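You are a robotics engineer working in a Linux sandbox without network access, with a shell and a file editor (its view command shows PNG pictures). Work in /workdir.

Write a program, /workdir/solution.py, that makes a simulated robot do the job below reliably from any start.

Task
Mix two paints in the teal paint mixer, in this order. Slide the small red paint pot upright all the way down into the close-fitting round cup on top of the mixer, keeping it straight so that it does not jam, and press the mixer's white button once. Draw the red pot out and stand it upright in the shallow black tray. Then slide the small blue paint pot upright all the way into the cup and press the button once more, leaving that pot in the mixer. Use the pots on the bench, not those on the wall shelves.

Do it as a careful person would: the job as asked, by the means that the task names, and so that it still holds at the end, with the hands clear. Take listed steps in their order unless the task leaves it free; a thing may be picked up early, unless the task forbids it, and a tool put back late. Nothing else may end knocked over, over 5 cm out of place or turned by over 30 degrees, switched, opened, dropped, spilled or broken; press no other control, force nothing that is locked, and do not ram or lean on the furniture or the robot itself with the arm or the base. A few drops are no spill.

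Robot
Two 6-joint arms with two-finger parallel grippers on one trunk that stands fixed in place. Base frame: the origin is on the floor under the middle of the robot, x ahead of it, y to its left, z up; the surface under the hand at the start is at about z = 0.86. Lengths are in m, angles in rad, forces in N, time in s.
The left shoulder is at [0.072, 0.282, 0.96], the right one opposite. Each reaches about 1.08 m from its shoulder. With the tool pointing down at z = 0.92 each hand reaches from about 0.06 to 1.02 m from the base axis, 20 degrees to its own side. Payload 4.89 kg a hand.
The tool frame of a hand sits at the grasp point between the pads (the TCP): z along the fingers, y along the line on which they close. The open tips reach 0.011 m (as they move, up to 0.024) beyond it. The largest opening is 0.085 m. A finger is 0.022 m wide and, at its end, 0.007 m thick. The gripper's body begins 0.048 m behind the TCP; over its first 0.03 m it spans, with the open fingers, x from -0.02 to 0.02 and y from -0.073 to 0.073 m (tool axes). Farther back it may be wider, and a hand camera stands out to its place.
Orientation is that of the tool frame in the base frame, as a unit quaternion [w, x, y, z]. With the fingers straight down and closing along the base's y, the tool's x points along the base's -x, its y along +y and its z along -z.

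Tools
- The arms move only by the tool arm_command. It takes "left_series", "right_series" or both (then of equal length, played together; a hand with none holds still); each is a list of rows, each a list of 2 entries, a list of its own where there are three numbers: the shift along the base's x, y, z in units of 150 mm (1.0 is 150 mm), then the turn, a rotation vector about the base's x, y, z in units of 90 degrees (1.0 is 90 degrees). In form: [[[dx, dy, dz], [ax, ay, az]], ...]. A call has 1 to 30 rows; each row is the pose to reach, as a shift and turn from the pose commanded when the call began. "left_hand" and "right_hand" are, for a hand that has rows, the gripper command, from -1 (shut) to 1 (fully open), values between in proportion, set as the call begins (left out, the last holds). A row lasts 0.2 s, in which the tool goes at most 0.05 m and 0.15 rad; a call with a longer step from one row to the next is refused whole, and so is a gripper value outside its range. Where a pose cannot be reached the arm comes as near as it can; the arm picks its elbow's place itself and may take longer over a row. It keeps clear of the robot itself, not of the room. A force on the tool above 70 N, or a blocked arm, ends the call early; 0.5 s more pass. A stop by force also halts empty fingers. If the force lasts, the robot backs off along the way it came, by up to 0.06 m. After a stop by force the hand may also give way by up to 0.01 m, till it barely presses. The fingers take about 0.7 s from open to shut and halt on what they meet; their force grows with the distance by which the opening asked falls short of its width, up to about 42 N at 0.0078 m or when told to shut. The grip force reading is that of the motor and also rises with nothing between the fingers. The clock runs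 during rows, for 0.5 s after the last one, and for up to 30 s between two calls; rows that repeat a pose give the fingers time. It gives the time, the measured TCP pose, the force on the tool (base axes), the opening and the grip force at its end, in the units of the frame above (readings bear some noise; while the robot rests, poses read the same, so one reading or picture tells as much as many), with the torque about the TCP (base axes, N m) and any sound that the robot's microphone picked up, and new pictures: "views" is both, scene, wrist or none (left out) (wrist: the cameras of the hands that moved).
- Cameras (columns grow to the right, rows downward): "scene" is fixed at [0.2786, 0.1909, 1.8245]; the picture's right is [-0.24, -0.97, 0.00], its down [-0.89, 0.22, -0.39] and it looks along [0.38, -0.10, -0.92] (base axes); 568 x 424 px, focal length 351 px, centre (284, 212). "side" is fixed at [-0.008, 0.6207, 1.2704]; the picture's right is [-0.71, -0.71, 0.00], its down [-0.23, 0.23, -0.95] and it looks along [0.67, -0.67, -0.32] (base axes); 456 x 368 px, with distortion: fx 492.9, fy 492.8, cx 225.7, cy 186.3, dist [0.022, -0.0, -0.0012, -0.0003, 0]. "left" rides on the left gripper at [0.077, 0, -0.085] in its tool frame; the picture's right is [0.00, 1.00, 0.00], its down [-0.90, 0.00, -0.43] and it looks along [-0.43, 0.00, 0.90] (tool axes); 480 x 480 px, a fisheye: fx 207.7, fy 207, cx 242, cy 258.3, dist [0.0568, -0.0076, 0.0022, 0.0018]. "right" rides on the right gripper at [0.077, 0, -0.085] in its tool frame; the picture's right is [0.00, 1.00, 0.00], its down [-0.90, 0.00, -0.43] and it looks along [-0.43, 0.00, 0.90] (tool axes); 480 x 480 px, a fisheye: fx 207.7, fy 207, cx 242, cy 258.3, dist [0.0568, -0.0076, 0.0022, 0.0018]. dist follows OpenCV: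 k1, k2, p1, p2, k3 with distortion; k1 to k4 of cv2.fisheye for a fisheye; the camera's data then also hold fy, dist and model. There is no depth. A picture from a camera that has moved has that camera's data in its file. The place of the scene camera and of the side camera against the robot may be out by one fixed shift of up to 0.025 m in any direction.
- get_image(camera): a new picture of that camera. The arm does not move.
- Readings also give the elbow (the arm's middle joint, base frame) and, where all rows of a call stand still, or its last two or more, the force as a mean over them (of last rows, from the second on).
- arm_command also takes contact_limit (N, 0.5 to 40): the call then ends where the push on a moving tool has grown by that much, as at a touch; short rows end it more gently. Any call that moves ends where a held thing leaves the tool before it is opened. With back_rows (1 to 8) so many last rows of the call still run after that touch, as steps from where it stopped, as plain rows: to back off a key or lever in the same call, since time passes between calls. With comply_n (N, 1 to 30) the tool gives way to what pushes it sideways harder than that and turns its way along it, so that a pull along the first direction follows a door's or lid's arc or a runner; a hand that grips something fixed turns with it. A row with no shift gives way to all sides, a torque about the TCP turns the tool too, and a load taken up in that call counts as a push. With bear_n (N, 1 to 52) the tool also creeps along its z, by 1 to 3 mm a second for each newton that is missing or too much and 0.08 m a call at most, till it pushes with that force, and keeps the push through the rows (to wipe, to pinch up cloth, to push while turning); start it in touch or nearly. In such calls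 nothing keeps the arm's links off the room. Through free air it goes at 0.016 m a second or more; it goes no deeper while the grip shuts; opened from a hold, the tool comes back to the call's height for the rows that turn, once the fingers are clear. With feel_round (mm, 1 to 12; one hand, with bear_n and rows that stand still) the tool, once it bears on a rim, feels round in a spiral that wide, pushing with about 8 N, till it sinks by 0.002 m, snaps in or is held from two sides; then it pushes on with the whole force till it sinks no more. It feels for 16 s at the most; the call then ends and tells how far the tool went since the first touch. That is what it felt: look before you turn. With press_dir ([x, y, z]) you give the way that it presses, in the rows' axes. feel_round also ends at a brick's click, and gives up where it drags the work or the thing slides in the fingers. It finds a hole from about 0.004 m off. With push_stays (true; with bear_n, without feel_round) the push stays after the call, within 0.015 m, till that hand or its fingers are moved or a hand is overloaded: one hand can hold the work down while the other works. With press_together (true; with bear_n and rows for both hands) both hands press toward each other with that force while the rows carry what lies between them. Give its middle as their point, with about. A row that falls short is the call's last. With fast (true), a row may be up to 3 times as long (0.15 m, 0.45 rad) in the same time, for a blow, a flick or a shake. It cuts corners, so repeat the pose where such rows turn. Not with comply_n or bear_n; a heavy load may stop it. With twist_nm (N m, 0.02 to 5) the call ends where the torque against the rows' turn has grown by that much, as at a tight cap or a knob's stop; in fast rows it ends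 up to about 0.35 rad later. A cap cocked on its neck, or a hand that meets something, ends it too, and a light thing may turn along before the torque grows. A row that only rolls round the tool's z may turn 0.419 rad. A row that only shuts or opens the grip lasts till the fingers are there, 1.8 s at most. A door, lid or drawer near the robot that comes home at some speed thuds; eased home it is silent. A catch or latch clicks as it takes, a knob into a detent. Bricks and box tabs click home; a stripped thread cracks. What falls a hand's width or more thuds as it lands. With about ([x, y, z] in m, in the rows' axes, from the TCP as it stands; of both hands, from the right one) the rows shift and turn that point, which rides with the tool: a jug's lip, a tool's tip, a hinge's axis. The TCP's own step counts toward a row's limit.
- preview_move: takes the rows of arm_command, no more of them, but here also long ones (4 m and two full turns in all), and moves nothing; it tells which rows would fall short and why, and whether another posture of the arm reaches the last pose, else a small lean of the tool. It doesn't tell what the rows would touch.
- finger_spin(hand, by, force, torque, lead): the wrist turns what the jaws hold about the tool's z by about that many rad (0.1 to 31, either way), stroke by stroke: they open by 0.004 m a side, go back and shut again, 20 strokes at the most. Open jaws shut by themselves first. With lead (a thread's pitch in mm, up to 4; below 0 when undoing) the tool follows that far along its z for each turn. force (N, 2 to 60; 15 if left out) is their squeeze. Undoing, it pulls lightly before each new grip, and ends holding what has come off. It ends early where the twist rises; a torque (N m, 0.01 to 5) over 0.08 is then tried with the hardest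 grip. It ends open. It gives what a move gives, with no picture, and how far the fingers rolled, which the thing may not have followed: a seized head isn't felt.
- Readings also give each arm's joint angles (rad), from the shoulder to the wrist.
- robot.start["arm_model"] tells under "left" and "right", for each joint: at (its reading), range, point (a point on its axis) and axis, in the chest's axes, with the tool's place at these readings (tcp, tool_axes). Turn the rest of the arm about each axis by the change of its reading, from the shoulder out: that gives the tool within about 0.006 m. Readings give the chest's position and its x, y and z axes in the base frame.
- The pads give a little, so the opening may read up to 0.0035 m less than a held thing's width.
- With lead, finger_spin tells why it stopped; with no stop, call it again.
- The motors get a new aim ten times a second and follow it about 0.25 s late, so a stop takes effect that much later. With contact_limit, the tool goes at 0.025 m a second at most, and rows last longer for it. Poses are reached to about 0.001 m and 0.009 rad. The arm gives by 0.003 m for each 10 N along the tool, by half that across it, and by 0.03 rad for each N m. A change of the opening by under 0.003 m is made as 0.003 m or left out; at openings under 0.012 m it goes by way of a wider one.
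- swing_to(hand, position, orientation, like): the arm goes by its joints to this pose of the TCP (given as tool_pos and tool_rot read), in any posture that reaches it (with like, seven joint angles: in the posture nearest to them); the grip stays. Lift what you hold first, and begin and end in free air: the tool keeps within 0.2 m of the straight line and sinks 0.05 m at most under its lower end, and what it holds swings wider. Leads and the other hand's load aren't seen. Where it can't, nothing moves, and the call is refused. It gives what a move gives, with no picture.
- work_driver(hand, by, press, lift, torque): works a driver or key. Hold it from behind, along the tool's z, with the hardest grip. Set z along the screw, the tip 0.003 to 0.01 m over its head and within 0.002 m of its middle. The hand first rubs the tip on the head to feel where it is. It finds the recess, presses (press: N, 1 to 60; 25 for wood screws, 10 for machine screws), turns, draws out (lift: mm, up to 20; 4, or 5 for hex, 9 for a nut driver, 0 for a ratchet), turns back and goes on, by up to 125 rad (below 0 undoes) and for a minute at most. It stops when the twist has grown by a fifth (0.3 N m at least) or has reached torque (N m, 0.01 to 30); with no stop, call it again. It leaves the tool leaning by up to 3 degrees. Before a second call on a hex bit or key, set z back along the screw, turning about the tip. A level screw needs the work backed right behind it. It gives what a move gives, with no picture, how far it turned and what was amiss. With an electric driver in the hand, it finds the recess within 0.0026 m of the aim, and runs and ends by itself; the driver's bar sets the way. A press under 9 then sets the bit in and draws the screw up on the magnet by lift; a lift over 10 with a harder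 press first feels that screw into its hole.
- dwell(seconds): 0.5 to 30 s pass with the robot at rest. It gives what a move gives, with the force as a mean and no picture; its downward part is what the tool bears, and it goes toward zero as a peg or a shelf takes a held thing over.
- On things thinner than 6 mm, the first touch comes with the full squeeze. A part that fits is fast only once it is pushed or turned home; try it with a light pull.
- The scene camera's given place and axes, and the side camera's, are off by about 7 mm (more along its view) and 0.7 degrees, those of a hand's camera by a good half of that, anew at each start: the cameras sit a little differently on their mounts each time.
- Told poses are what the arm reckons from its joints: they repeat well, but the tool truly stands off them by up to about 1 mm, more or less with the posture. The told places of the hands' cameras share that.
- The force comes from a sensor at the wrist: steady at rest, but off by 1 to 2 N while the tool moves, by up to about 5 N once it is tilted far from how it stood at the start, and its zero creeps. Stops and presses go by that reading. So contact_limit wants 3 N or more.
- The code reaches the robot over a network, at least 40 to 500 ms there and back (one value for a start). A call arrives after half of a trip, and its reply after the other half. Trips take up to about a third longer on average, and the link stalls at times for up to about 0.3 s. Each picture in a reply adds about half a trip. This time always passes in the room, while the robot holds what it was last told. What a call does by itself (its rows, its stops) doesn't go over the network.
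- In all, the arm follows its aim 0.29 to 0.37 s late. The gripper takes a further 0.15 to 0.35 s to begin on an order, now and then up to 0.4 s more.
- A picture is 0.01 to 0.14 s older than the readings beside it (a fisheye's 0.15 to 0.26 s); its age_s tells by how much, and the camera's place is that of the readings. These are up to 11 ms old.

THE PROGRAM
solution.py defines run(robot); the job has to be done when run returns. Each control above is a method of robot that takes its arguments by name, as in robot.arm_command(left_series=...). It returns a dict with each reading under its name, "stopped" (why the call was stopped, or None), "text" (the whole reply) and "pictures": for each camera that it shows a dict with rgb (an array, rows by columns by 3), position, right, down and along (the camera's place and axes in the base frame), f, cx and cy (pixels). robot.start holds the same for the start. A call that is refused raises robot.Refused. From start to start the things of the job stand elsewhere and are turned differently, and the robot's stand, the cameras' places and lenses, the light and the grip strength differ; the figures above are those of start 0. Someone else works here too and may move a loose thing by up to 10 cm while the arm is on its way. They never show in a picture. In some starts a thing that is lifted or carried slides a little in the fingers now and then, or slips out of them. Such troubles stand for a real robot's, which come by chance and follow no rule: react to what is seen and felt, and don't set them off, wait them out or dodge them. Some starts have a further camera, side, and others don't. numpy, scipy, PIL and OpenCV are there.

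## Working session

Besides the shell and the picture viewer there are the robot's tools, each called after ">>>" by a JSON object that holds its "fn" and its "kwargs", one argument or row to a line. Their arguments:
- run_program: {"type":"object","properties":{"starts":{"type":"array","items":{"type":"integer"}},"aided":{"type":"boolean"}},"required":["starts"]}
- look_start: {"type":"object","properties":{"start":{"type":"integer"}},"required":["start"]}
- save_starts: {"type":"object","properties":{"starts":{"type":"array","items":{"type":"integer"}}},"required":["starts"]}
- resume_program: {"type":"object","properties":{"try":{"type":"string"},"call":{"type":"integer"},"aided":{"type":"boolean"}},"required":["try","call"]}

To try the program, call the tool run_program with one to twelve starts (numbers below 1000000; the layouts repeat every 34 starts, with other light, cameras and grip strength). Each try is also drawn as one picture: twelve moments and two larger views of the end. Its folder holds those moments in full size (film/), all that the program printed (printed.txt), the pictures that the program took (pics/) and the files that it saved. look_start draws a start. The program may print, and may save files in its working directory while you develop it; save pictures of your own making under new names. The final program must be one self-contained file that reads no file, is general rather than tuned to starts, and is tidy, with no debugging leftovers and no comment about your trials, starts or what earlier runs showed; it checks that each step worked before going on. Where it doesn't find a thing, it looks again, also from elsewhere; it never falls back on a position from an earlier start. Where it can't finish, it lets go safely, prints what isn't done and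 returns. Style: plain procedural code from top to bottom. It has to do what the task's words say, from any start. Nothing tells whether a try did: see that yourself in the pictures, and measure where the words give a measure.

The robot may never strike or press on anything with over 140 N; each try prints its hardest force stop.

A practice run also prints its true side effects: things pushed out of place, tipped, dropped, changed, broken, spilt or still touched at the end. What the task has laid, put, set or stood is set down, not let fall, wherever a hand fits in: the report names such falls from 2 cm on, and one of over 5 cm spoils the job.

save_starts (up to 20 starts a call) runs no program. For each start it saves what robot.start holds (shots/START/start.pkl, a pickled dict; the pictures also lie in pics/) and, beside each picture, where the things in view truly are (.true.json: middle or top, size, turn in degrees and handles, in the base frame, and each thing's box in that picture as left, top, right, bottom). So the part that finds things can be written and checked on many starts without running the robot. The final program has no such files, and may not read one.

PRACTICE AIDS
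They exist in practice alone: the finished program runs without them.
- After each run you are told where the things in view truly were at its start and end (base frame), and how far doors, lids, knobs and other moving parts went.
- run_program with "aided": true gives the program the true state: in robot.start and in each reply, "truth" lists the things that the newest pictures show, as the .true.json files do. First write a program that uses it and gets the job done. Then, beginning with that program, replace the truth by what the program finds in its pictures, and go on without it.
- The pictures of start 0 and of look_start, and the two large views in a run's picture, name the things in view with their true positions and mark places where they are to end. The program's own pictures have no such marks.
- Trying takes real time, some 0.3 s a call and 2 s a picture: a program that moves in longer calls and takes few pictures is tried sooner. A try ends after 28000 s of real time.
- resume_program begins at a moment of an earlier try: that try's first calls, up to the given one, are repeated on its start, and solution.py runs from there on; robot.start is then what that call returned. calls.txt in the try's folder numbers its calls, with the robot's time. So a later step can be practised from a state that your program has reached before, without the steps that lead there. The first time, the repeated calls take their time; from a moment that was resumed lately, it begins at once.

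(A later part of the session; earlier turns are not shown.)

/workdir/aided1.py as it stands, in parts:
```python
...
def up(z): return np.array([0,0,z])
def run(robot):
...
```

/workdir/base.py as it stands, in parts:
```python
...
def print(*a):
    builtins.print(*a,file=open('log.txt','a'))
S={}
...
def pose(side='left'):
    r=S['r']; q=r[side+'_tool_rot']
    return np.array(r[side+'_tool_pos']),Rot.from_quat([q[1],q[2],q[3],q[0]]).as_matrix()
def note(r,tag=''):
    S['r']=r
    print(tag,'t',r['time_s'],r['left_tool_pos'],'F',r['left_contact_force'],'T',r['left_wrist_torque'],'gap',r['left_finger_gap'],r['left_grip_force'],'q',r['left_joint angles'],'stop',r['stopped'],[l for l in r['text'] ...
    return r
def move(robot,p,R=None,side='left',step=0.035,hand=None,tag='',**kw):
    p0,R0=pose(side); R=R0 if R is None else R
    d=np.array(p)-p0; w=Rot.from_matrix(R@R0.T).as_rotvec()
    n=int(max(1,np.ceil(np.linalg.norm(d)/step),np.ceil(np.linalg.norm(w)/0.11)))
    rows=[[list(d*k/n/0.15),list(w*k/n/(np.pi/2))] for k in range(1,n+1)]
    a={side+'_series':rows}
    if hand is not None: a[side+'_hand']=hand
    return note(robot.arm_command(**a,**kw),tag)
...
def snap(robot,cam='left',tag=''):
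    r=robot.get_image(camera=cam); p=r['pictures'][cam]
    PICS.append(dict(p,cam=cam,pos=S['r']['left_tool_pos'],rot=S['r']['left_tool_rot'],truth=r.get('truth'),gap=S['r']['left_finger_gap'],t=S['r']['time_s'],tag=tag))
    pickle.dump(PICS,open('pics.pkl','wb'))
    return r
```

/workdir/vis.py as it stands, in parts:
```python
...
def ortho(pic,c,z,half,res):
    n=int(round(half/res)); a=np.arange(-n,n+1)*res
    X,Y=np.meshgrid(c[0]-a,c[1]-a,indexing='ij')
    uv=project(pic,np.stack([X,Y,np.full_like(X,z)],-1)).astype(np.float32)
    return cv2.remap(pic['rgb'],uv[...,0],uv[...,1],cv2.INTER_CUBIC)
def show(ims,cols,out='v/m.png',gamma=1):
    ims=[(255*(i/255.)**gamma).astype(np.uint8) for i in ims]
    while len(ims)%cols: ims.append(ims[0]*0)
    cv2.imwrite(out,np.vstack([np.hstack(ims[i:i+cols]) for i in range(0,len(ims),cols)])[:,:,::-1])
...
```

View /workdir/v/m.png

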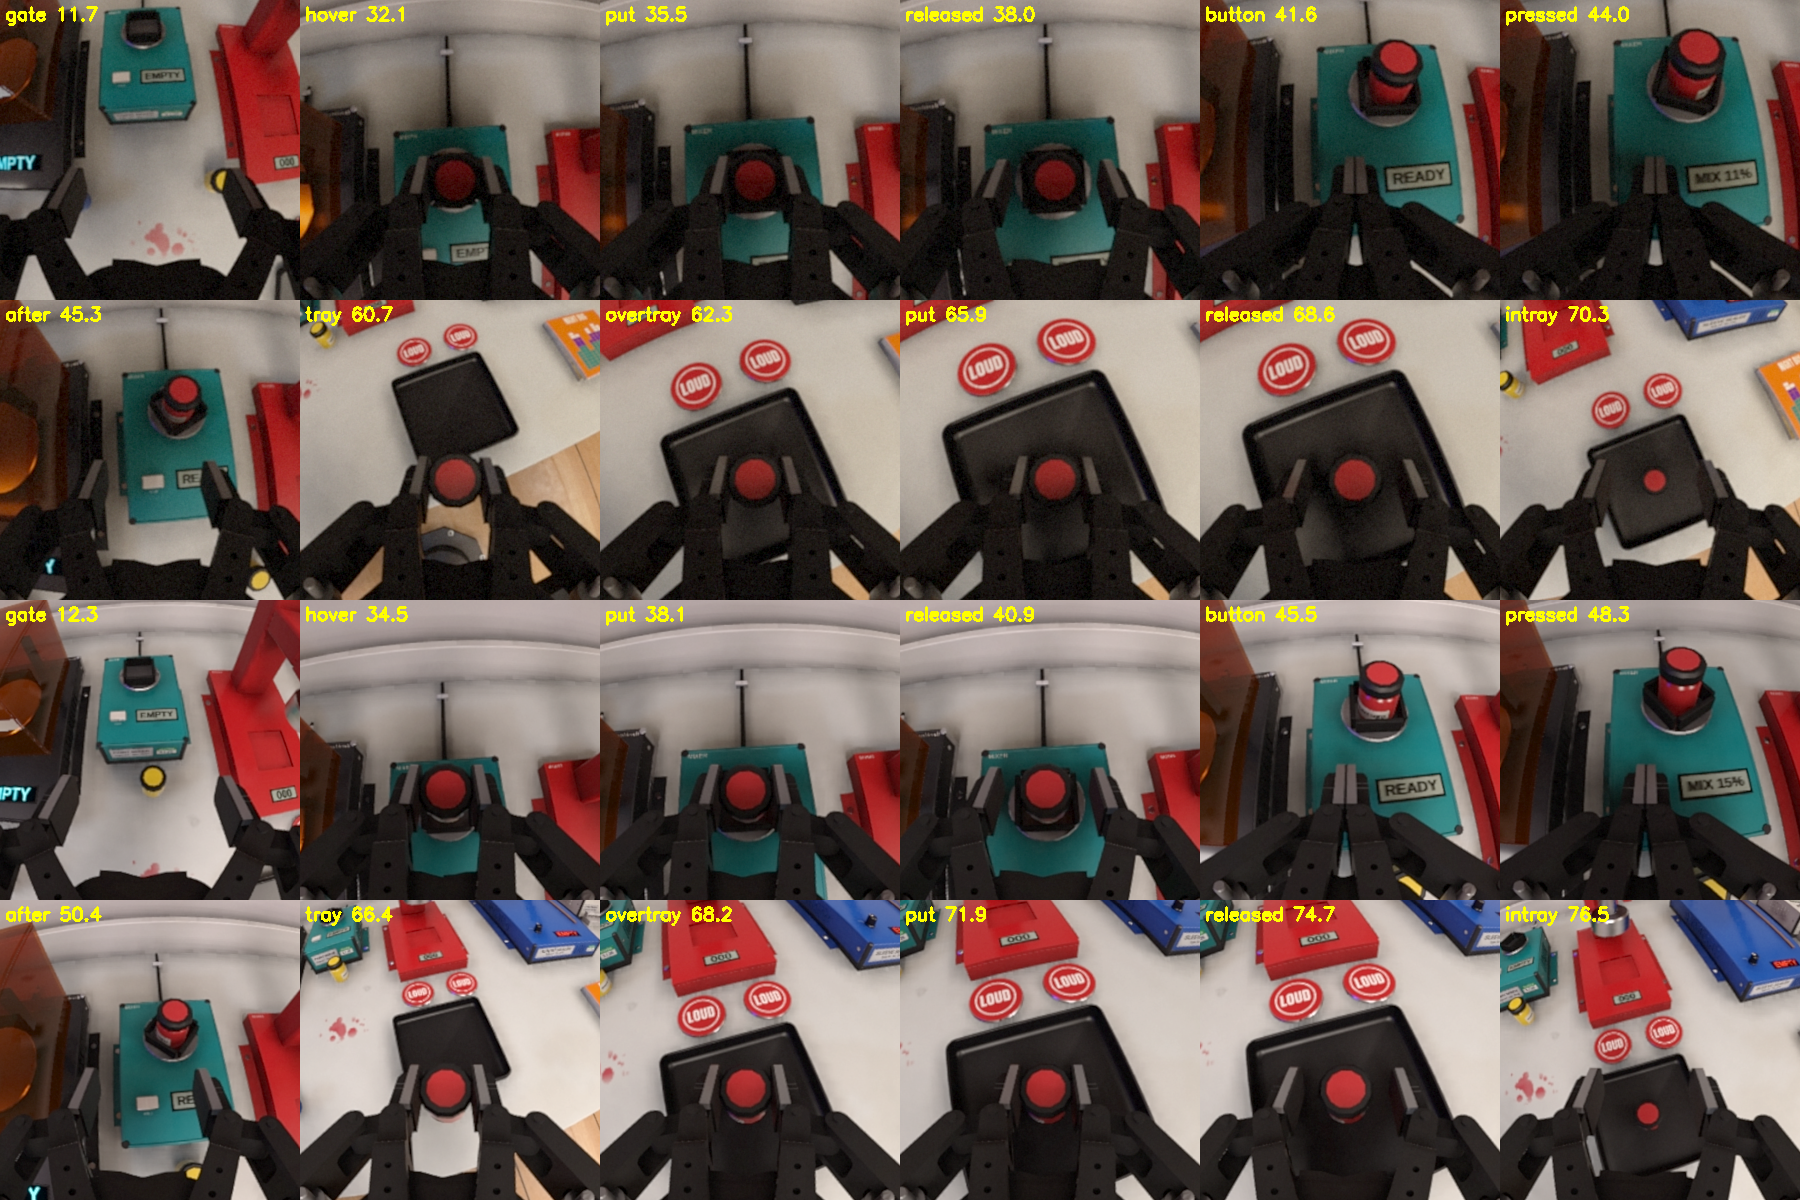

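```bash
cd /workdir && ls -la && cat solution.py
```

```text
total 20360
drwxr-xr-x  7 agent agent     4096 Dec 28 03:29 .
drwxr-xr-x 22 root  root      4096 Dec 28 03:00 ..
-rw-r--r--  1 agent agent     9534 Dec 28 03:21 aided1.py
-rw-r--r--  1 agent agent     2292 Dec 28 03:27 ba.py
-rw-r--r--  1 agent agent     1948 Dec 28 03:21 base.py
-rw-r--r--  1 agent agent     1269 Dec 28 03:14 base2.py
-rw-r--r--  1 agent agent      552 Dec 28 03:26 data.py
-rw-r--r--  1 agent agent 20752836 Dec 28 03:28 fing.pkl
-rw-r--r--  1 agent agent     1891 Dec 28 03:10 kin.py
-rw-r--r--  1 agent agent      508 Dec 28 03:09 mont.py
drwxr-xr-x  2 agent agent     4096 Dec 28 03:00 pics
-rw-r--r--  1 agent agent      628 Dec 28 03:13 pm.py
drwxr-xr-x 16 agent agent     4096 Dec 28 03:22 runs
-rw-r--r--  1 agent agent     3730 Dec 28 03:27 see.py
drwxr-xr-x 36 agent agent     4096 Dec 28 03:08 shots
-rw-r--r--  1 agent agent     9534 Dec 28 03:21 solution.py
drwxr-xr-x  3 agent agent     4096 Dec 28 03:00 start0
-rw-r--r--  1 agent agent      781 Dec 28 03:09 summ.py
drwxr-xr-x  2 agent agent     4096 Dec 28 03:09 v
-rw-r--r--  1 agent agent     1410 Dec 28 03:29 vis.py
import numpy as np, cv2, pickle
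from scipy.spatial.transform import Rotation as Rot
np.set_printoptions(precision=4,suppress=True)
import builtins
def print(*a):
    builtins.print(*a,file=open('log.txt','a'))
S={}
def tool(pitch,head):
    th,h=np.radians(pitch),np.radians(head)
    z=np.array([np.sin(th)*np.cos(h),np.sin(th)*np.sin(h),-np.cos(th)])
    x=np.array([np.cos(th)*np.cos(h),np.cos(th)*np.sin(h),np.sin(th)])
    return np.column_stack([x,np.cross(z,x),z])
def quat(R):
    q=Rot.from_matrix(R).as_quat(); return [float(q[3]),float(q[0]),float(q[1]),float(q[2])]
def pose(side='left'):
    r=S['r']; q=r[side+'_tool_rot']
    return np.array(r[side+'_tool_pos']),Rot.from_quat([q[1],q[2],q[3],q[0]]).as_matrix()
def note(r,tag=''):
    S['r']=r
    print(tag,'t',r['time_s'],r['left_tool_pos'],'F',r['left_contact_force'],'T',r['left_wrist_torque'],'gap',r['left_finger_gap'],r['left_grip_force'],'q',r['left_joint angles'],'stop',r['stopped'],[l for l in r['text'].split('\n') if 'sound' in l.lower() or 'heard' in l.lower()])
    return r
def move(robot,p,R=None,side='left',step=0.035,hand=None,tag='',**kw):
    p0,R0=pose(side); R=R0 if R is None else R
    d=np.array(p)-p0; w=Rot.from_matrix(R@R0.T).as_rotvec()
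    n=int(max(1,np.ceil(np.linalg.norm(d)/step),np.ceil(np.linalg.norm(w)/0.11)))
    rows=[[list(d*k/n/0.15),list(w*k/n/(np.pi/2))] for k in range(1,n+1)]
    a={side+'_series':rows}
    if hand is not None: a[side+'_hand']=hand
    return note(robot.arm_command(**a,**kw),tag)
def grip(robot,v,n=6):
    return note(robot.arm_command(left_series=[[[0,0,0],[0,0,0]]]*n,left_hand=v),'grip')
PICS=[]
def snap(robot,cam='left',tag=''):
    r=robot.get_image(camera=cam); p=r['pictures'][cam]
    PICS.append(dict(p,cam=cam,pos=S['r']['left_tool_pos'],rot=S['r']['left_tool_rot'],truth=r.get('truth'),gap=S['r']['left_finger_gap'],t=S['r']['time_s'],tag=tag))
    pickle.dump(PICS,open('pics.pkl','wb'))
    return r
import numpy as np, cv2, pickle
def project(pic,P):
    D=np.asarray(P,float)-pic['position']
    x,y,z=D@pic['right'],D@pic['down'],D@pic['along']
    k=pic.get('dist'); 
    if pic.get('model')=='fisheye':
        r=np.hypot(x,y)+1e-12; t=np.arctan2(r,z); t2=t*t
        s=t*(1+t2*(k[0]+t2*(k[1]+t2*(k[2]+t2*k[3]))))/r
        u,v=x*s,y*s
    else:
        u,v=x/z,y/z
        if k is not None:
            r2=u*u+v*v; g=1+r2*(k[0]+r2*(k[1]+r2*k[4]))
            u,v=u*g+2*k[2]*u*v+k[3]*(r2+2*u*u), v*g+k[2]*(r2+2*v*v)+2*k[3]*u*v
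    return np.stack([pic['cx']+pic['f']*u,pic['cy']+pic.get('fy',pic['f'])*v],-1)
def ortho(pic,c,z,half,res):
    n=int(round(half/res)); a=np.arange(-n,n+1)*res
    X,Y=np.meshgrid(c[0]-a,c[1]-a,indexing='ij')
    uv=project(pic,np.stack([X,Y,np.full_like(X,z)],-1)).astype(np.float32)
    return cv2.remap(pic['rgb'],uv[...,0],uv[...,1],cv2.INTER_CUBIC)
def show(ims,cols,out='v/m.png',gamma=1):
    ims=[(255*(i/255.)**gamma).astype(np.uint8) for i in ims]
    while len(ims)%cols: ims.append(ims[0]*0)
    cv2.imwrite(out,np.vstack([np.hstack(ims[i:i+cols]) for i in range(0,len(ims),cols)])[:,:,::-1])
def grid(im,res,step=0.01):
    im=im.copy(); n=im.shape[0]//2; k=int(round(step/res))
    for i in range(n%k,im.shape[0],k):
        for j in range(n%k,im.shape[0],k): cv2.circle(im,(j,i),1,(255,255,0),-1)
    cv2.drawMarker(im,(n,n),(0,255,0),0,10); return im
B=np.array([0.06,0.42,0.96]); L1,L2,D4,D5,D6=0.425,0.392,0.127,0.1,0.242
def plane(p,th,h):
    W=np.array(p)-D6*tool(th,h)[:,2]-B
    return np.degrees(np.arctan2(W[1],W[0])+np.arcsin(min(1,D4/np.hypot(W[0],W[1])))),W
def head_for(p,th,delta):
    h=0
    for _ in range(30): h=0.5*h+0.5*(plane(p,th,h)[0]+delta)
    return h
def elbow(p,th,h):
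    ph,W=plane(p,th,h); n=np.array([-np.sin(np.radians(ph)),np.cos(np.radians(ph)),0])
    a=np.cross(tool(th,h)[:,2],n); a/=np.linalg.norm(a)
    V=W+D4*n-D5*a
    return np.arccos(np.clip((V@V-L1**2-L2**2)/(2*L1*L2),-1,1))
def travel(robot,p,th,h,tag='',step=0.035,**kw):
    p0,R0=pose(); p=np.array(p,float)
    th0=np.degrees(np.arccos(-R0[2,2])); h0=np.degrees(np.arctan2(-R0[0,1],R0[1,1])) if R0[1,1]*R0[0,2]>0 and False else np.degrees(np.arctan2(R0[1,2],R0[0,2]))
    d0=h0-plane(p0,th0,h0)[0]; d1=h-plane(p,th,h)[0]
    n=int(max(1,np.ceil(np.linalg.norm(p-p0)/step),np.ceil(abs(h-h0)/4),np.ceil(abs(th-th0)/4)))
    rows=[]
    for k in range(1,n+1):
        s=k/n; q=p0+(p-p0)*s; t=th0+(th-th0)*s
        R=tool(t,head_for(q,t,d0+(d1-d0)*s) if k<n else h)
        rows.append([list((q-p0)/0.15),list(Rot.from_matrix(R@R0.T).as_rotvec()/(np.pi/2))])
    return note(robot.arm_command(left_series=rows,**kw),tag)
def things(r,name): return [t for t in r['truth'] if t['name']==name]
def findpot(rs,col):
    best=None
    for r,cam in rs:
      pic=r['pictures'][cam]
      for t in things(r,'bright paint pot'):
        c=np.array(t['centre']); u,v=project(pic,c+[0,0,0.023]).round().astype(int)
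        if not(5<u<pic['rgb'].shape[1]-6 and 5<v<pic['rgb'].shape[0]-6): continue
        m=pic['rgb'][v-4:v+5,u-4:u+5].astype(float); k=0 if col=='red' else 2
        s=np.percentile((m[...,k]-np.delete(m,k,2).max(2))/(m.sum(2)+40),80)
        if t['yaw']==0.0: s-=.2
        if best is None or s>best[0]: best=(s,c)
    return best[1]
def near(r,c):
    ts=things(r,'bright paint pot'); p,R=pose()
    if not ts: print('   no pot in truth'); return c
    t=min(ts,key=lambda t:np.linalg.norm(np.array(t['centre'])-c))
    if np.linalg.norm(np.array(t['centre'])-c)>0.13: print('   no pot near'); return c
    h=np.degrees(np.arctan2(R[1,2],R[0,2])); d=np.array(t['centre'])-p
    print('   pot',t['centre'],'tilt',t['tilt'],'yaw',round(t['yaw']-h),'rel',np.array([d@fwd(h),d@fwd(h+90),d[2]]))
    return np.array(t['centre'])
def fwd(h): return np.array([np.cos(np.radians(h)),np.sin(np.radians(h)),0])
def up(z): return np.array([0,0,z])
def run(robot):
    S['r']=robot.start
    move(robot,[0.33,-0.55,1.25],side='right')
    note(robot.swing_to(hand='left',position=[0.42,0.0,1.13],orientation=quat(tool(30,5)),like=[0.5,0.0,0,2.0,2.9,2.0,-2.8]))
    r1=snap(robot,tag='survey'); rs=snap(robot,'scene')
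    travel(robot,[0.48,0.16,1.1],30,20); r2=snap(robot,tag='survey')
    cup=np.array((things(rs,'paint mixer cup')+things(r2,'paint mixer cup'))[0]['top']); btn=cup+[-0.07,0.03,0]
    tray=np.array((things(rs,'badge tray inside')+things(r1,'badge tray inside'))[0]['top'])
    pots={c:findpot([(r1,'left'),(r2,'left'),(robot.start,'left'),(robot.start,'right')],c) for c in('red','blue')}
    for th in (38,42,46,50,54):
        hc=max(-4,head_for(cup+up(0.07),th,14))
        if elbow(cup+up(0.085),th,hc)>0.35: break
    print('pitch',th,hc,pots)
    gate=cup+[-0.2,0,0.1]
    def at(c,h,dz): return np.array([c[0],c[1],dz])-0.007*fwd(h)
    travel(robot,gate,th,hc); snap(robot,tag='gate')
    travel(robot,at(cup,hc,1.0),th,hc); snap(robot,tag='cup')
    travel(robot,gate,th,hc)
    def held(tag): near(snap(robot,tag=tag),pose()[0])
    def grab(c,h,z):
        for i in range(3):
            travel(robot,at(c,h,z+0.09),th,h,left_hand=0.4); c2=near(snap(robot,tag='above'),c)
            ok=np.linalg.norm(c2-c)<0.004; c=c2
            if ok: break
        travel(robot,at(c,h,z+0.044),th,h,contact_limit=8); near(snap(robot,tag='around'),c)
        grip(robot,-1); near(snap(robot,tag='gripped'),c)
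        return c
    def put(c,h,z):
        travel(robot,at(c,h,z+0.036),th,h,contact_limit=6,step=0.003,tag='put'); held('put')
        grip(robot,0.3); held('released')
    def press():
        R=tool(th,hc); off=0.024*R[:,2]-0.011*R[:,0]
        travel(robot,btn-off+up(0.06),th,hc,left_hand=-1)
        travel(robot,btn-off+up(0.008),th,hc); snap(robot,tag='button')
        r=travel(robot,btn-off+up(-0.008),th,hc,contact_limit=12,step=0.002,tag='press'); snap(robot,tag='pressed')
        r=travel(robot,btn-off+up(0.06),th,hc,left_hand=0.4); snap(robot,tag='after')
    for col in ('red','blue'):
        c=pots[col]; h=max(0,head_for(c,th,25))
        travel(robot,at(c,h,1.02)-0.06*fwd(h),th,h,left_hand=0.4); c=near(snap(robot,tag='look'),c)
        c=grab(c,h,0.86)
        travel(robot,at(c,h,0.93),th,h); held('held')
        travel(robot,at(c,h,1.02),th,h); held('held')
        if S['r']['left_finger_gap']<0.02: snap(robot,'scene'); snap(robot,'side'); return
        travel(robot,gate,th,hc); held('held')
        if S['r']['left_finger_gap']<0.02: snap(robot,'scene'); snap(robot,'side'); return
        travel(robot,at(cup,hc,1.0),th,hc); held('hover')
        if S['r']['left_finger_gap']<0.02: snap(robot,'scene'); snap(robot,'side'); return
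        put(cup,hc,0.926)
        travel(robot,at(cup,hc,1.01),th,hc)
        press()
        if col=='red':
            travel(robot,at(cup,hc,1.01),th,hc)
            grab(cup,hc,0.926)
            travel(robot,at(cup,hc,1.01),th,hc); held('held')
            travel(robot,gate,th,hc); held('held')
            if S['r']['left_finger_gap']<0.02: snap(robot,'scene'); snap(robot,'side'); return
            h=head_for(tray,th,30)
            travel(robot,at(tray,h,1.02)-0.1*fwd(h),th,h); r=snap(robot,tag='tray'); near(r,pose()[0])
            if S['r']['left_finger_gap']<0.02: snap(robot,'scene'); snap(robot,'side'); return
            if things(r,'badge tray inside'): tray=np.array(things(r,'badge tray inside')[0]['top'])
            travel(robot,at(tray,h,0.94),th,h); held('overtray')
            put(tray,h,0.863)
            travel(robot,at(tray,h,1.02),th,h); snap(robot,tag='intray')
    travel(robot,gate,th,hc); snap(robot,tag='end')
```

```bash
cd /workdir && cat vis.py && echo ------- && cat see.py && echo ------- && cat data.py && echo ------ && cat ba.py && echo ----- && cat mont.py; ls runs
```

```text
import numpy as np, cv2, pickle
def project(pic,P):
    D=np.asarray(P,float)-pic['position']
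    x,y,z=D@pic['right'],D@pic['down'],D@pic['along']
    k=pic.get('dist'); 
    if pic.get('model')=='fisheye':
        r=np.hypot(x,y)+1e-12; t=np.arctan2(r,z); t2=t*t
        s=t*(1+t2*(k[0]+t2*(k[1]+t2*(k[2]+t2*k[3]))))/r
        u,v=x*s,y*s
    else:
        u,v=x/z,y/z
        if k is not None:
            r2=u*u+v*v; g=1+r2*(k[0]+r2*(k[1]+r2*k[4]))
            u,v=u*g+2*k[2]*u*v+k[3]*(r2+2*u*u), v*g+k[2]*(r2+2*v*v)+2*k[3]*u*v
    return np.stack([pic['cx']-0.5+pic['f']*u,pic['cy']-0.5+pic.get('fy',pic['f'])*v],-1)
def ortho(pic,c,z,half,res):
    n=int(round(half/res)); a=np.arange(-n,n+1)*res
    X,Y=np.meshgrid(c[0]-a,c[1]-a,indexing='ij')
    uv=project(pic,np.stack([X,Y,np.full_like(X,z)],-1)).astype(np.float32)
    return cv2.remap(pic['rgb'],uv[...,0],uv[...,1],cv2.INTER_CUBIC)
def show(ims,cols,out='v/m.png',gamma=1):
    ims=[(255*(i/255.)**gamma).astype(np.uint8) for i in ims]
    while len(ims)%cols: ims.append(ims[0]*0)
    cv2.imwrite(out,np.vstack([np.hstack(ims[i:i+cols]) for i in range(0,len(ims),cols)])[:,:,::-1])
def grid(im,res,step=0.01):
    im=im.copy(); n=im.shape[0]//2; k=int(round(step/res))
    for i in range(n%k,im.shape[0],k):
        for j in range(n%k,im.shape[0],k): cv2.circle(im,(j,i),1,(255,255,0),-1)
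    cv2.drawMarker(im,(n,n),(0,255,0),0,10); return im
-------
import cv2
import numpy as np
from scipy.optimize import least_squares
from scipy.spatial.transform import Rotation
from vis import project, show

BENCH=0.86; POT_H=0.046; SPOT_R=0.011; DISC_R=0.03

def balanced(pic):
    rgb = pic['rgb'].astype(np.float32)
    top, low = rgb.max(2), rgb.min(2)
    grey = (low > 0.62 * top) & (top > 40)
    light = grey & (top >= np.percentile(top[grey], 50))
    return dict(pic, img=rgb / np.median(rgb[light], axis=0))

def sample(pic, points):
    uv = project(pic, points).astype(np.float32)
    return cv2.remap(pic['img'], uv[..., 0], uv[..., 1], cv2.INTER_LINEAR)

def plan_view(pic, middle, z, half, cell):
    hx, hy = np.broadcast_to(half, 2)
    xs = middle[0] + np.arange(-hx, hx + cell / 2, cell)
    ys = middle[1] + np.arange(-hy, hy + cell / 2, cell)
    grid = np.stack(np.broadcast_arrays(xs[:, None], ys[None, :], z), -1)
    return sample(pic, grid), grid

def tint(img, colour):
    r, g, b = img[..., 0], img[..., 1], img[..., 2]
    if colour == 'red':
        return (r - np.maximum(g, b) - 1.5 * np.abs(g - b)) / (r + 0.08)
    if colour == 'blue':
        return (b - g - 2.5 * np.maximum(r - g, 0) - 2*np.maximum(2*g - r - b, 0)) / (b + 0.08)
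    return (np.minimum(g, b) - r - 0.5*np.abs(g - b)) / (np.maximum(g, b) + 0.08)

def disc_mean(img, radius):
    a = np.arange(-int(radius), int(radius) + 1)
    kernel = (np.hypot(a[:, None], a) <= radius).astype(np.float32)
    return cv2.filter2D(img, -1, kernel / kernel.sum())

def find_lids(pic, colour, middle, half, z=BENCH + POT_H, least=0.25):
    cell = 0.001
    img, grid = plan_view(pic, middle, z, np.add(half, 0.02), cell)
    own = np.ascontiguousarray(img[..., 0 if colour == 'red' else 2])
    spot = disc_mean(img, 0.008 / cell)
    ring = []
    for a in np.arange(12) * np.pi / 6:
        shifts = [np.round(r / cell * np.array([np.cos(a), np.sin(a)])).astype(int) for r in (0.0125, 0.014, 0.0155)]
        ring.append(np.min([np.roll(own, s, (0, 1)) for s in shifts], 0))
    ring = np.sort(ring, 0)
    level = spot[..., 0 if colour == 'red' else 2] + 0.05
    dark = 1 - (ring[-2] + ring[6] + 0.1) / (2 * level)
    score = np.clip(tint(spot, colour) / 0.3, 0, 1) * np.clip(dark, 0, 1)
    rim = int(0.02 / cell)
    score, grid = cv2.GaussianBlur(score, (0, 0), 1)[rim:-rim, rim:-rim], grid[rim:-rim, rim:-rim]
    found = []
    while score.max() > least and len(found) < 4:
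        i = np.unravel_index(score.argmax(), score.shape)
        found.append((float(score[i]), grid[i]))
        score[np.linalg.norm(grid - grid[i], axis=2) < 0.025] = 0
    return found

def fit_circle(pic, middle, radius, feature, band):
    """feature falls outward"""
    angles = np.arange(72) * np.pi / 36
    ways = np.stack([np.cos(angles), np.sin(angles), 0 * angles], 1)
    middle = np.array(middle, float)
    for reach in (band, band * 0.6, band*0.6):
        radii = radius + np.linspace(-reach, reach, 41)
        profile = feature(sample(pic, middle + ways[:, None] * radii[None, :, None]))
        fall = np.maximum(-np.diff(cv2.GaussianBlur(profile, (7, 1), 0), axis=1), 0)
        weight = np.maximum(fall - 0.5 * fall.max(1, keepdims=True), 0) + 1e-9
        edge = weight @ ((radii[1:] + radii[:-1]) / 2) / weight.sum(1)
        strong = fall.max(1) > 0.3 * np.percentile(fall.max(1), 75)
        pts = ways[strong, :2] * edge[strong, None]
        fit = least_squares(lambda c: np.linalg.norm(pts - c[:2], axis=1) - c[2], [0, 0, radius], loss='cauchy', f_scale=0.0003)
        middle[:2] += fit.x[:2]
        radius = fit.x[2]
    return middle, radius, np.sum(np.abs(fit.fun) < 0.0007) / len(angles)
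def own(colour): return lambda img: np.ascontiguousarray(img[...,0 if colour=='red' else 2])
-------
import pickle, glob, json, numpy as np
def starts():
    for s in sorted(int(x.split('/')[1]) for x in glob.glob('shots/*')):
        d=pickle.load(open(f'shots/{s}/start.pkl','rb')); th={}
        for f in glob.glob(f'shots/{s}/pics/*.true.json'):
            for t in json.load(open(f))['things']: th[(t['name'],tuple(t.get('centre',t.get('top'))))]=t
        yield s,d,list(th.values())
def runs(pat='runs/006*'):
    for r in sorted(glob.glob(pat)):
        try: yield r,pickle.load(open(r+'/pics.pkl','rb'))
        except FileNotFoundError: pass
------
from see import *; from data import *
import sys
np.set_printoptions(precision=2,suppress=True,linewidth=200)
def corrected(pic,e):
    A=np.column_stack([pic['right'],pic['down'],pic['along']])
    A2=A@Rotation.from_rotvec(e[3:6]).as_matrix()
    return dict(pic,position=pic['position']+A@e[:3],right=A2[:,0],down=A2[:,1],along=A2[:,2])
def teal(img): return img[...,0]-(img[...,1]+img[...,2])/2
def observe(P):
    obs=[]
    for p in P:
        if p['cam']!='left': continue
        pic=balanced(p)
        if p['tag'] in('survey','look','above','around','intray','gate'):
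            for t in p['truth']:
                if t['name']!='bright paint pot' or t['yaw']==0.0 or t['tilt']>0: continue
                c=np.array(t['centre'])+[0,0,.023]
                if np.linalg.norm(c-p['position'])>0.4: continue
                best=max([(sc,col,m) for col in('red','blue') for sc,m in find_lids(pic,col,c,0.015,c[2])],default=None,key=lambda a:a[0])
                if best is None or best[0]<.4: continue
                m,r,q=fit_circle(pic,best[2],0.012,own(best[1]),0.003)
                if q>.8: obs.append((p,c,project(p,m),r*1000,np.linalg.norm(m-p['position']),p['tag'],q,'lid'))
        if p['tag'] in('gate','cup','after','end'):
            t=[t for t in p['truth'] if t['name']=='paint mixer cup']
            if t and p['tag']=='cup':
                c=np.array(t[0]['top']); m,r,q=fit_circle(pic,c,0.03,teal,0.009)
                obs.append((p,c,project(p,m),r*1000,np.linalg.norm(m-p['position']),p['tag'],q,'disc'))
    return obs
def solve(obs):
    f=lambda e:np.concatenate([(project(corrected(o[0],e),o[1])-o[2])*o[4]/o[0]['f']*1000 for o in obs]+[e[3:]/0.01*.3])
    return least_squares(f,np.zeros(6),x_scale=[.001]*3+[.005]*3,loss='soft_l1',f_scale=.5)
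if __name__=='__main__':
  for r,P in runs(sys.argv[1]):
    obs=observe(P); fit=solve(obs)
    print(r,len(obs),'shift',fit.x[:3]*1000,'rot',np.degrees(fit.x[3:]),'rms',np.sqrt(np.mean(fit.fun**2)).round(2),'f',P[0]['f'])
    for o,res in zip(obs,fit.fun[:-3].reshape(-1,2)):
        if o[5] in('above','around','cup','look'):
            pc=corrected(o[0],fit.x); k=(pc['position'][2]-o[1][2])/(o[0]['position'][2]-o[1][2])
            print('   ',o[5],o[7],'r %.2f d %.3f q %.2f'%(o[3]*k,o[4],o[6]),res)
-----
import pickle, sys, numpy as np, cv2
cam=sys.argv[1]; ss=[int(x) for x in sys.argv[3:]]; cols=int(sys.argv[2])
ims=[]
for s in ss:
    d=pickle.load(open(f'shots/{s}/start.pkl','rb'))
    im=d['pictures'][cam]['rgb'][:,:,::-1].copy()
    im=cv2.resize(im,(640,480)) if cam in('scene','side') else im
    cv2.putText(im,str(s),(5,25),0,0.9,(0,255,255),2)
    ims.append(im)
while len(ims)%cols: ims.append(ims[0]*0)
cv2.imwrite('v/m.png',np.vstack([np.hstack(ims[i:i+cols]) for i in range(0,len(ims),cols)]))
003_start0
004_start0
005_start11
005_start14
005_start15
005_start16
005_start17
005_start22
006_start11
006_start14
006_start15
006_start16
006_start17
006_start22
```

```bash
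cd /workdir && cat runs/006_start14/calls.txt | cut -c1-150 | head -70; grep -n press runs/006_start14/log.txt | cut -c1-260; ls runs/006_start14
```

```text
1 2.8 s arm_command
2 6.9 s swing_to
3 7.0 s get_image
4 7.3 s get_image
5 9.1 s arm_command
6 9.3 s get_image
7 12.3 s arm_command
8 12.5 s get_image
9 14.6 s arm_command
10 14.7 s get_image
11 16.8 s arm_command
12 19.4 s arm_command
13 19.5 s get_image
14 21.0 s arm_command
15 21.1 s get_image
16 23.8 s arm_command
17 24.0 s get_image
18 26.7 s arm_command
19 26.8 s get_image
20 27.9 s arm_command
21 28.1 s get_image
22 29.5 s arm_command
23 29.7 s get_image
24 32.2 s arm_command
25 32.4 s get_image
26 34.5 s arm_command
27 34.6 s get_image
28 38.1 s arm_command
29 38.2 s get_image
30 40.9 s arm_command
31 41.1 s get_image
32 42.3 s arm_command
33 44.3 s arm_command
34 45.5 s arm_command
35 45.6 s get_image
36 48.3 s arm_command
37 48.5 s get_image
38 50.4 s arm_command
39 50.5 s get_image
40 52.1 s arm_command
41 53.1 s arm_command
42 53.2 s get_image
43 54.3 s arm_command
44 54.5 s get_image
45 57.1 s arm_command
46 57.3 s get_image
47 59.9 s arm_command
48 60.1 s get_image
49 61.4 s arm_command
50 61.5 s get_image
51 63.6 s arm_command
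52 63.7 s get_image
53 66.4 s arm_command
54 66.6 s get_image
55 68.2 s arm_command
56 68.4 s get_image
57 71.9 s arm_command
58 72.0 s get_image
59 74.7 s arm_command
60 74.8 s get_image
61 76.5 s arm_command
62 76.7 s get_image
63 79.3 s arm_command
64 79.5 s get_image
65 81.0 s arm_command
66 81.1 s get_image
67 83.8 s arm_command
68 84.0 s get_image
69 86.7 s arm_command
70 86.8 s get_image
31:press t 48.3 [0.902, -0.0291, 0.9449] F [0.9, 4.4, 9.7] T [-0.32, 0.13, -0.43] gap 0.0 12.1 q [0.421, 1.007, 0.0, 1.044, 2.972, 1.859, -2.927] stop None ['heard: click']
78:press t 107.5 [0.9019, -0.0294, 0.9452] F [-2.8, 4.2, 8.8] T [-0.31, 0.13, -0.4] gap 0.0 11.9 q [0.421, 1.005, 0.0, 1.044, 2.962, 1.854, -2.929] stop None ['heard: click']
calls.txt
film
film.png
log.txt
pics
pics.pkl
printed.txt
solution.py
```

```bash
cd /workdir && cat base.py | head -5; python - <<'E'
src=open('aided1.py').read()
head=src[:src.index('def run(robot):')]
open('solution.py','w').write(head+'''def run(robot):
    S['r']=robot.start
    for i in range(12):
        snap(robot,tag='hold')
        r=robot.dwell(seconds=0.6); note(r,'dwell'); print(r['text'][-200:])
    p,R=pose()
    move(robot,p+up(0.012),tag='lift')
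    for i in range(6):
        snap(robot,tag='after')
        r=robot.dwell(seconds=0.6); note(r,'dwell')
''')
E
```

```text
import numpy as np, cv2, pickle
from scipy.spatial.transform import Rotation as Rot
np.set_printoptions(precision=4,suppress=True)
import builtins
def print(*a):
```

>>> {"fn": "resume_program", "kwargs": {
  "try": "006_start14",
  "call": 36,
  "aided": true
}}

```text
start 14: the program ran to its end; ended at 76 s after 37 calls; force stops 0; side effects: none; picture: runs/007_start14/film.png
truly, at the start (base frame, m): bright paint pot middle [0.591, 0.112, 0.883], turned -124.0 degrees; paint mixer cup top [0.985, -0.06, 0.926], turned -90.0 degrees; paint mixer shake button middle [0.915, -0.03, 0.923], slid to -0.0 (shut 0.0, open 0.002); badge tray inside top [0.622, -0.23, 0.863], turned 0.0 degrees; bright paint pot middle [0.593, 0.024, 0.883], turned 124.0 degrees; badge press lever middle [0.848, -0.25, 1.191], turned to -0.0 degrees (shut 0.0, open 35.0); badge tray middle [0.622, -0.23, 0.87], turned 0.0 degrees; badge press ram middle [0.87, -0.25, 1.043], slid to -0.0 (shut 0.0, open 0.087); badge blank middle [0.737, -0.29, 0.862], turned -90.0 degrees; badge blank middle [0.737, -0.21, 0.862], turned -90.0 degrees
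truly, at the end (base frame, m): bright paint pot middle [0.985, -0.061, 0.949], turned -51.0 degrees; paint mixer cup top [0.985, -0.06, 0.926], turned -6.0 degrees; paint mixer shake button middle [0.915, -0.03, 0.923], slid to -0.0 (shut 0.0, open 0.002); badge tray inside top [0.622, -0.23, 0.863], turned 0.0 degrees; bright paint pot middle [0.593, 0.024, 0.883], turned 124.0 degrees; paint mixer spinning cup middle [0.985, -0.06, 0.929], turned to 636.4 degrees (shut 0.0, open 360.0); bright paint pot middle [0.837, -0.07, 0.883], turned 0.0 degrees; curing box hood middle [0.964, 0.16, 0.985], turned to -0.0 degrees (shut 0.0, open 85.0); badge press ram middle [0.87, -0.25, 1.043], slid to -0.0 (shut 0.0, open 0.087); badge blank middle [0.737, -0.21, 0.862], turned -90.0 degrees; curing box start button middle [0.82, 0.23, 0.903], slid to -0.0 (shut 0.0, open 0.002); raw robot casting middle [0.705, 0.16, 0.896], turned -90.0 degrees; badge blank middle [0.737, -0.29, 0.862], turned -90.0 degrees; badge press lever middle [0.848, -0.25, 1.191], turned to -0.0 degrees (shut 0.0, open 35.0); raw dragon casting middle [0.705, 0.25, 0.913], turned -90.0 degrees; badge tray middle [0.622, -0.23, 0.87], turned 0.0 degrees
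truly, parts that move: paint mixer shake button slides from 0 (shut) to 2 (open) mm: -0 at the start, -0 to 2.5 on the way, -0 at the end; badge press lever turns from 0 (shut) to 35 (open) degrees: -0 at the start, -0 to -0 on the way, -0 at the end; badge press ram slides from 0 (shut) to 87 (open) mm: -0 at the start, -0 to -0 on the way, -0 at the end; curing box start button slides from 0 (shut) to 2 (open) mm: -0 at the start, -0 to -0 on the way, -0 at the end; paint mixer spinning cup turns from 0 (shut) to 360 (open) degrees: 0 at the start, -379.2 to 636.4 on the way, 636.4 at the end; curing box hood turns from 0 (shut) to 85 (open) degrees: -0 at the start, -0 to -0 on the way, -0 at the end
```

```bash
cd /workdir && cut -c1-170 runs/007_start14/log.txt | head -40; python - <<'E'
import pickle,cv2,numpy as np
from vis import *
P=pickle.load(open('runs/007_start14/pics.pkl','rb'))
ims=[]
for p in P:
    im=ortho(p,[0.945,-0.06],0.922,0.075,0.0006).copy(); cv2.putText(im,'%s %.1f'%(p['tag'],p['t']),(3,18),0,0.6,(255,255,0),2); ims.append(im)
show(ims,6,gamma=.7)
E
```

```text
dwell t 49.8 [0.902, -0.029, 0.9451] F [0.9, 4.3, 9.9] T [-0.32, 0.14, -0.43] gap 0.0 11.9 q [0.421, 1.007, 0.0, 1.044, 2.972, 1.859, -2.927] stop None []
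0.915, -0.473, 0.0, 1.642, 1.169, 1.571, -0.915]
right_elbow: [-0.052, -0.2629, 1.3389]
chest position: [-0.0002, 0.0001, 0.9601]
chest axes: [[1.0, 0.0, 0.0002], [0.0, 1.0, 0.0], [-0.0002, 0.0, 1.0]]
dwell t 51.3 [0.902, -0.029, 0.9451] F [0.8, 4.3, 9.9] T [-0.32, 0.13, -0.42] gap 0.0 12.2 q [0.421, 1.007, 0.0, 1.044, 2.972, 1.859, -2.927] stop None []
0.915, -0.473, 0.0, 1.642, 1.169, 1.571, -0.915]
right_elbow: [-0.052, -0.2629, 1.3389]
chest position: [-0.0002, 0.0001, 0.9601]
chest axes: [[1.0, 0.0, 0.0002], [0.0, 1.0, 0.0], [-0.0002, 0.0, 1.0]]
dwell t 52.8 [0.902, -0.029, 0.9451] F [0.9, 4.3, 9.8] T [-0.33, 0.14, -0.42] gap 0.0 12.1 q [0.421, 1.007, 0.0, 1.044, 2.972, 1.859, -2.927] stop None []
0.915, -0.473, 0.0, 1.642, 1.169, 1.571, -0.915]
right_elbow: [-0.052, -0.2629, 1.3389]
chest position: [-0.0002, 0.0001, 0.9601]
chest axes: [[1.0, 0.0, 0.0002], [0.0, 1.0, 0.0], [-0.0002, 0.0, 1.0]]
dwell t 54.3 [0.902, -0.029, 0.9451] F [0.8, 4.4, 9.8] T [-0.34, 0.14, -0.43] gap 0.0 11.9 q [0.421, 1.007, 0.0, 1.044, 2.972, 1.859, -2.927] stop None []
0.915, -0.473, 0.0, 1.642, 1.169, 1.571, -0.915]
right_elbow: [-0.052, -0.2629, 1.3389]
chest position: [-0.0002, 0.0001, 0.9601]
chest axes: [[1.0, 0.0, 0.0002], [0.0, 1.0, 0.0], [-0.0002, 0.0, 1.0]]
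dwell t 55.8 [0.902, -0.029, 0.9451] F [0.8, 4.4, 10.0] T [-0.33, 0.17, -0.44] gap 0.0 12.2 q [0.421, 1.007, 0.0, 1.044, 2.972, 1.859, -2.927] stop None []
0.915, -0.473, 0.0, 1.642, 1.169, 1.571, -0.915]
right_elbow: [-0.052, -0.2629, 1.3389]
chest position: [-0.0002, 0.0001, 0.9601]
chest axes: [[1.0, 0.0, 0.0002], [0.0, 1.0, 0.0], [-0.0002, 0.0, 1.0]]
dwell t 57.3 [0.902, -0.029, 0.9451] F [0.9, 4.3, 9.8] T [-0.33, 0.15, -0.43] gap 0.0 12.7 q [0.421, 1.007, 0.0, 1.044, 2.972, 1.859, -2.927] stop None []
0.915, -0.473, 0.0, 1.642, 1.169, 1.571, -0.915]
right_elbow: [-0.052, -0.2629, 1.3389]
chest position: [-0.0002, 0.0001, 0.9601]
chest axes: [[1.0, 0.0, 0.0002], [0.0, 1.0, 0.0], [-0.0002, 0.0, 1.0]]
dwell t 58.8 [0.902, -0.029, 0.9451] F [0.8, 4.2, 10.1] T [-0.32, 0.17, -0.41] gap 0.0 11.8 q [0.421, 1.007, 0.0, 1.044, 2.972, 1.859, -2.927] stop None []
0.915, -0.473, 0.0, 1.642, 1.169, 1.571, -0.915]
right_elbow: [-0.052, -0.2629, 1.3389]
chest position: [-0.0002, 0.0001, 0.9601]
chest axes: [[1.0, 0.0, 0.0002], [0.0, 1.0, 0.0], [-0.0002, 0.0, 1.0]]
dwell t 60.3 [0.902, -0.029, 0.9451] F [0.9, 4.3, 9.8] T [-0.34, 0.15, -0.42] gap 0.0 11.9 q [0.421, 1.007, 0.0, 1.044, 2.972, 1.859, -2.927] stop None []
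0.915, -0.473, 0.0, 1.642, 1.169, 1.571, -0.915]
right_elbow: [-0.052, -0.2629, 1.3389]
chest position: [-0.0002, 0.0001, 0.9601]
chest axes: [[1.0, 0.0, 0.0002], [0.0, 1.0, 0.0], [-0.0002, 0.0, 1.0]]
```

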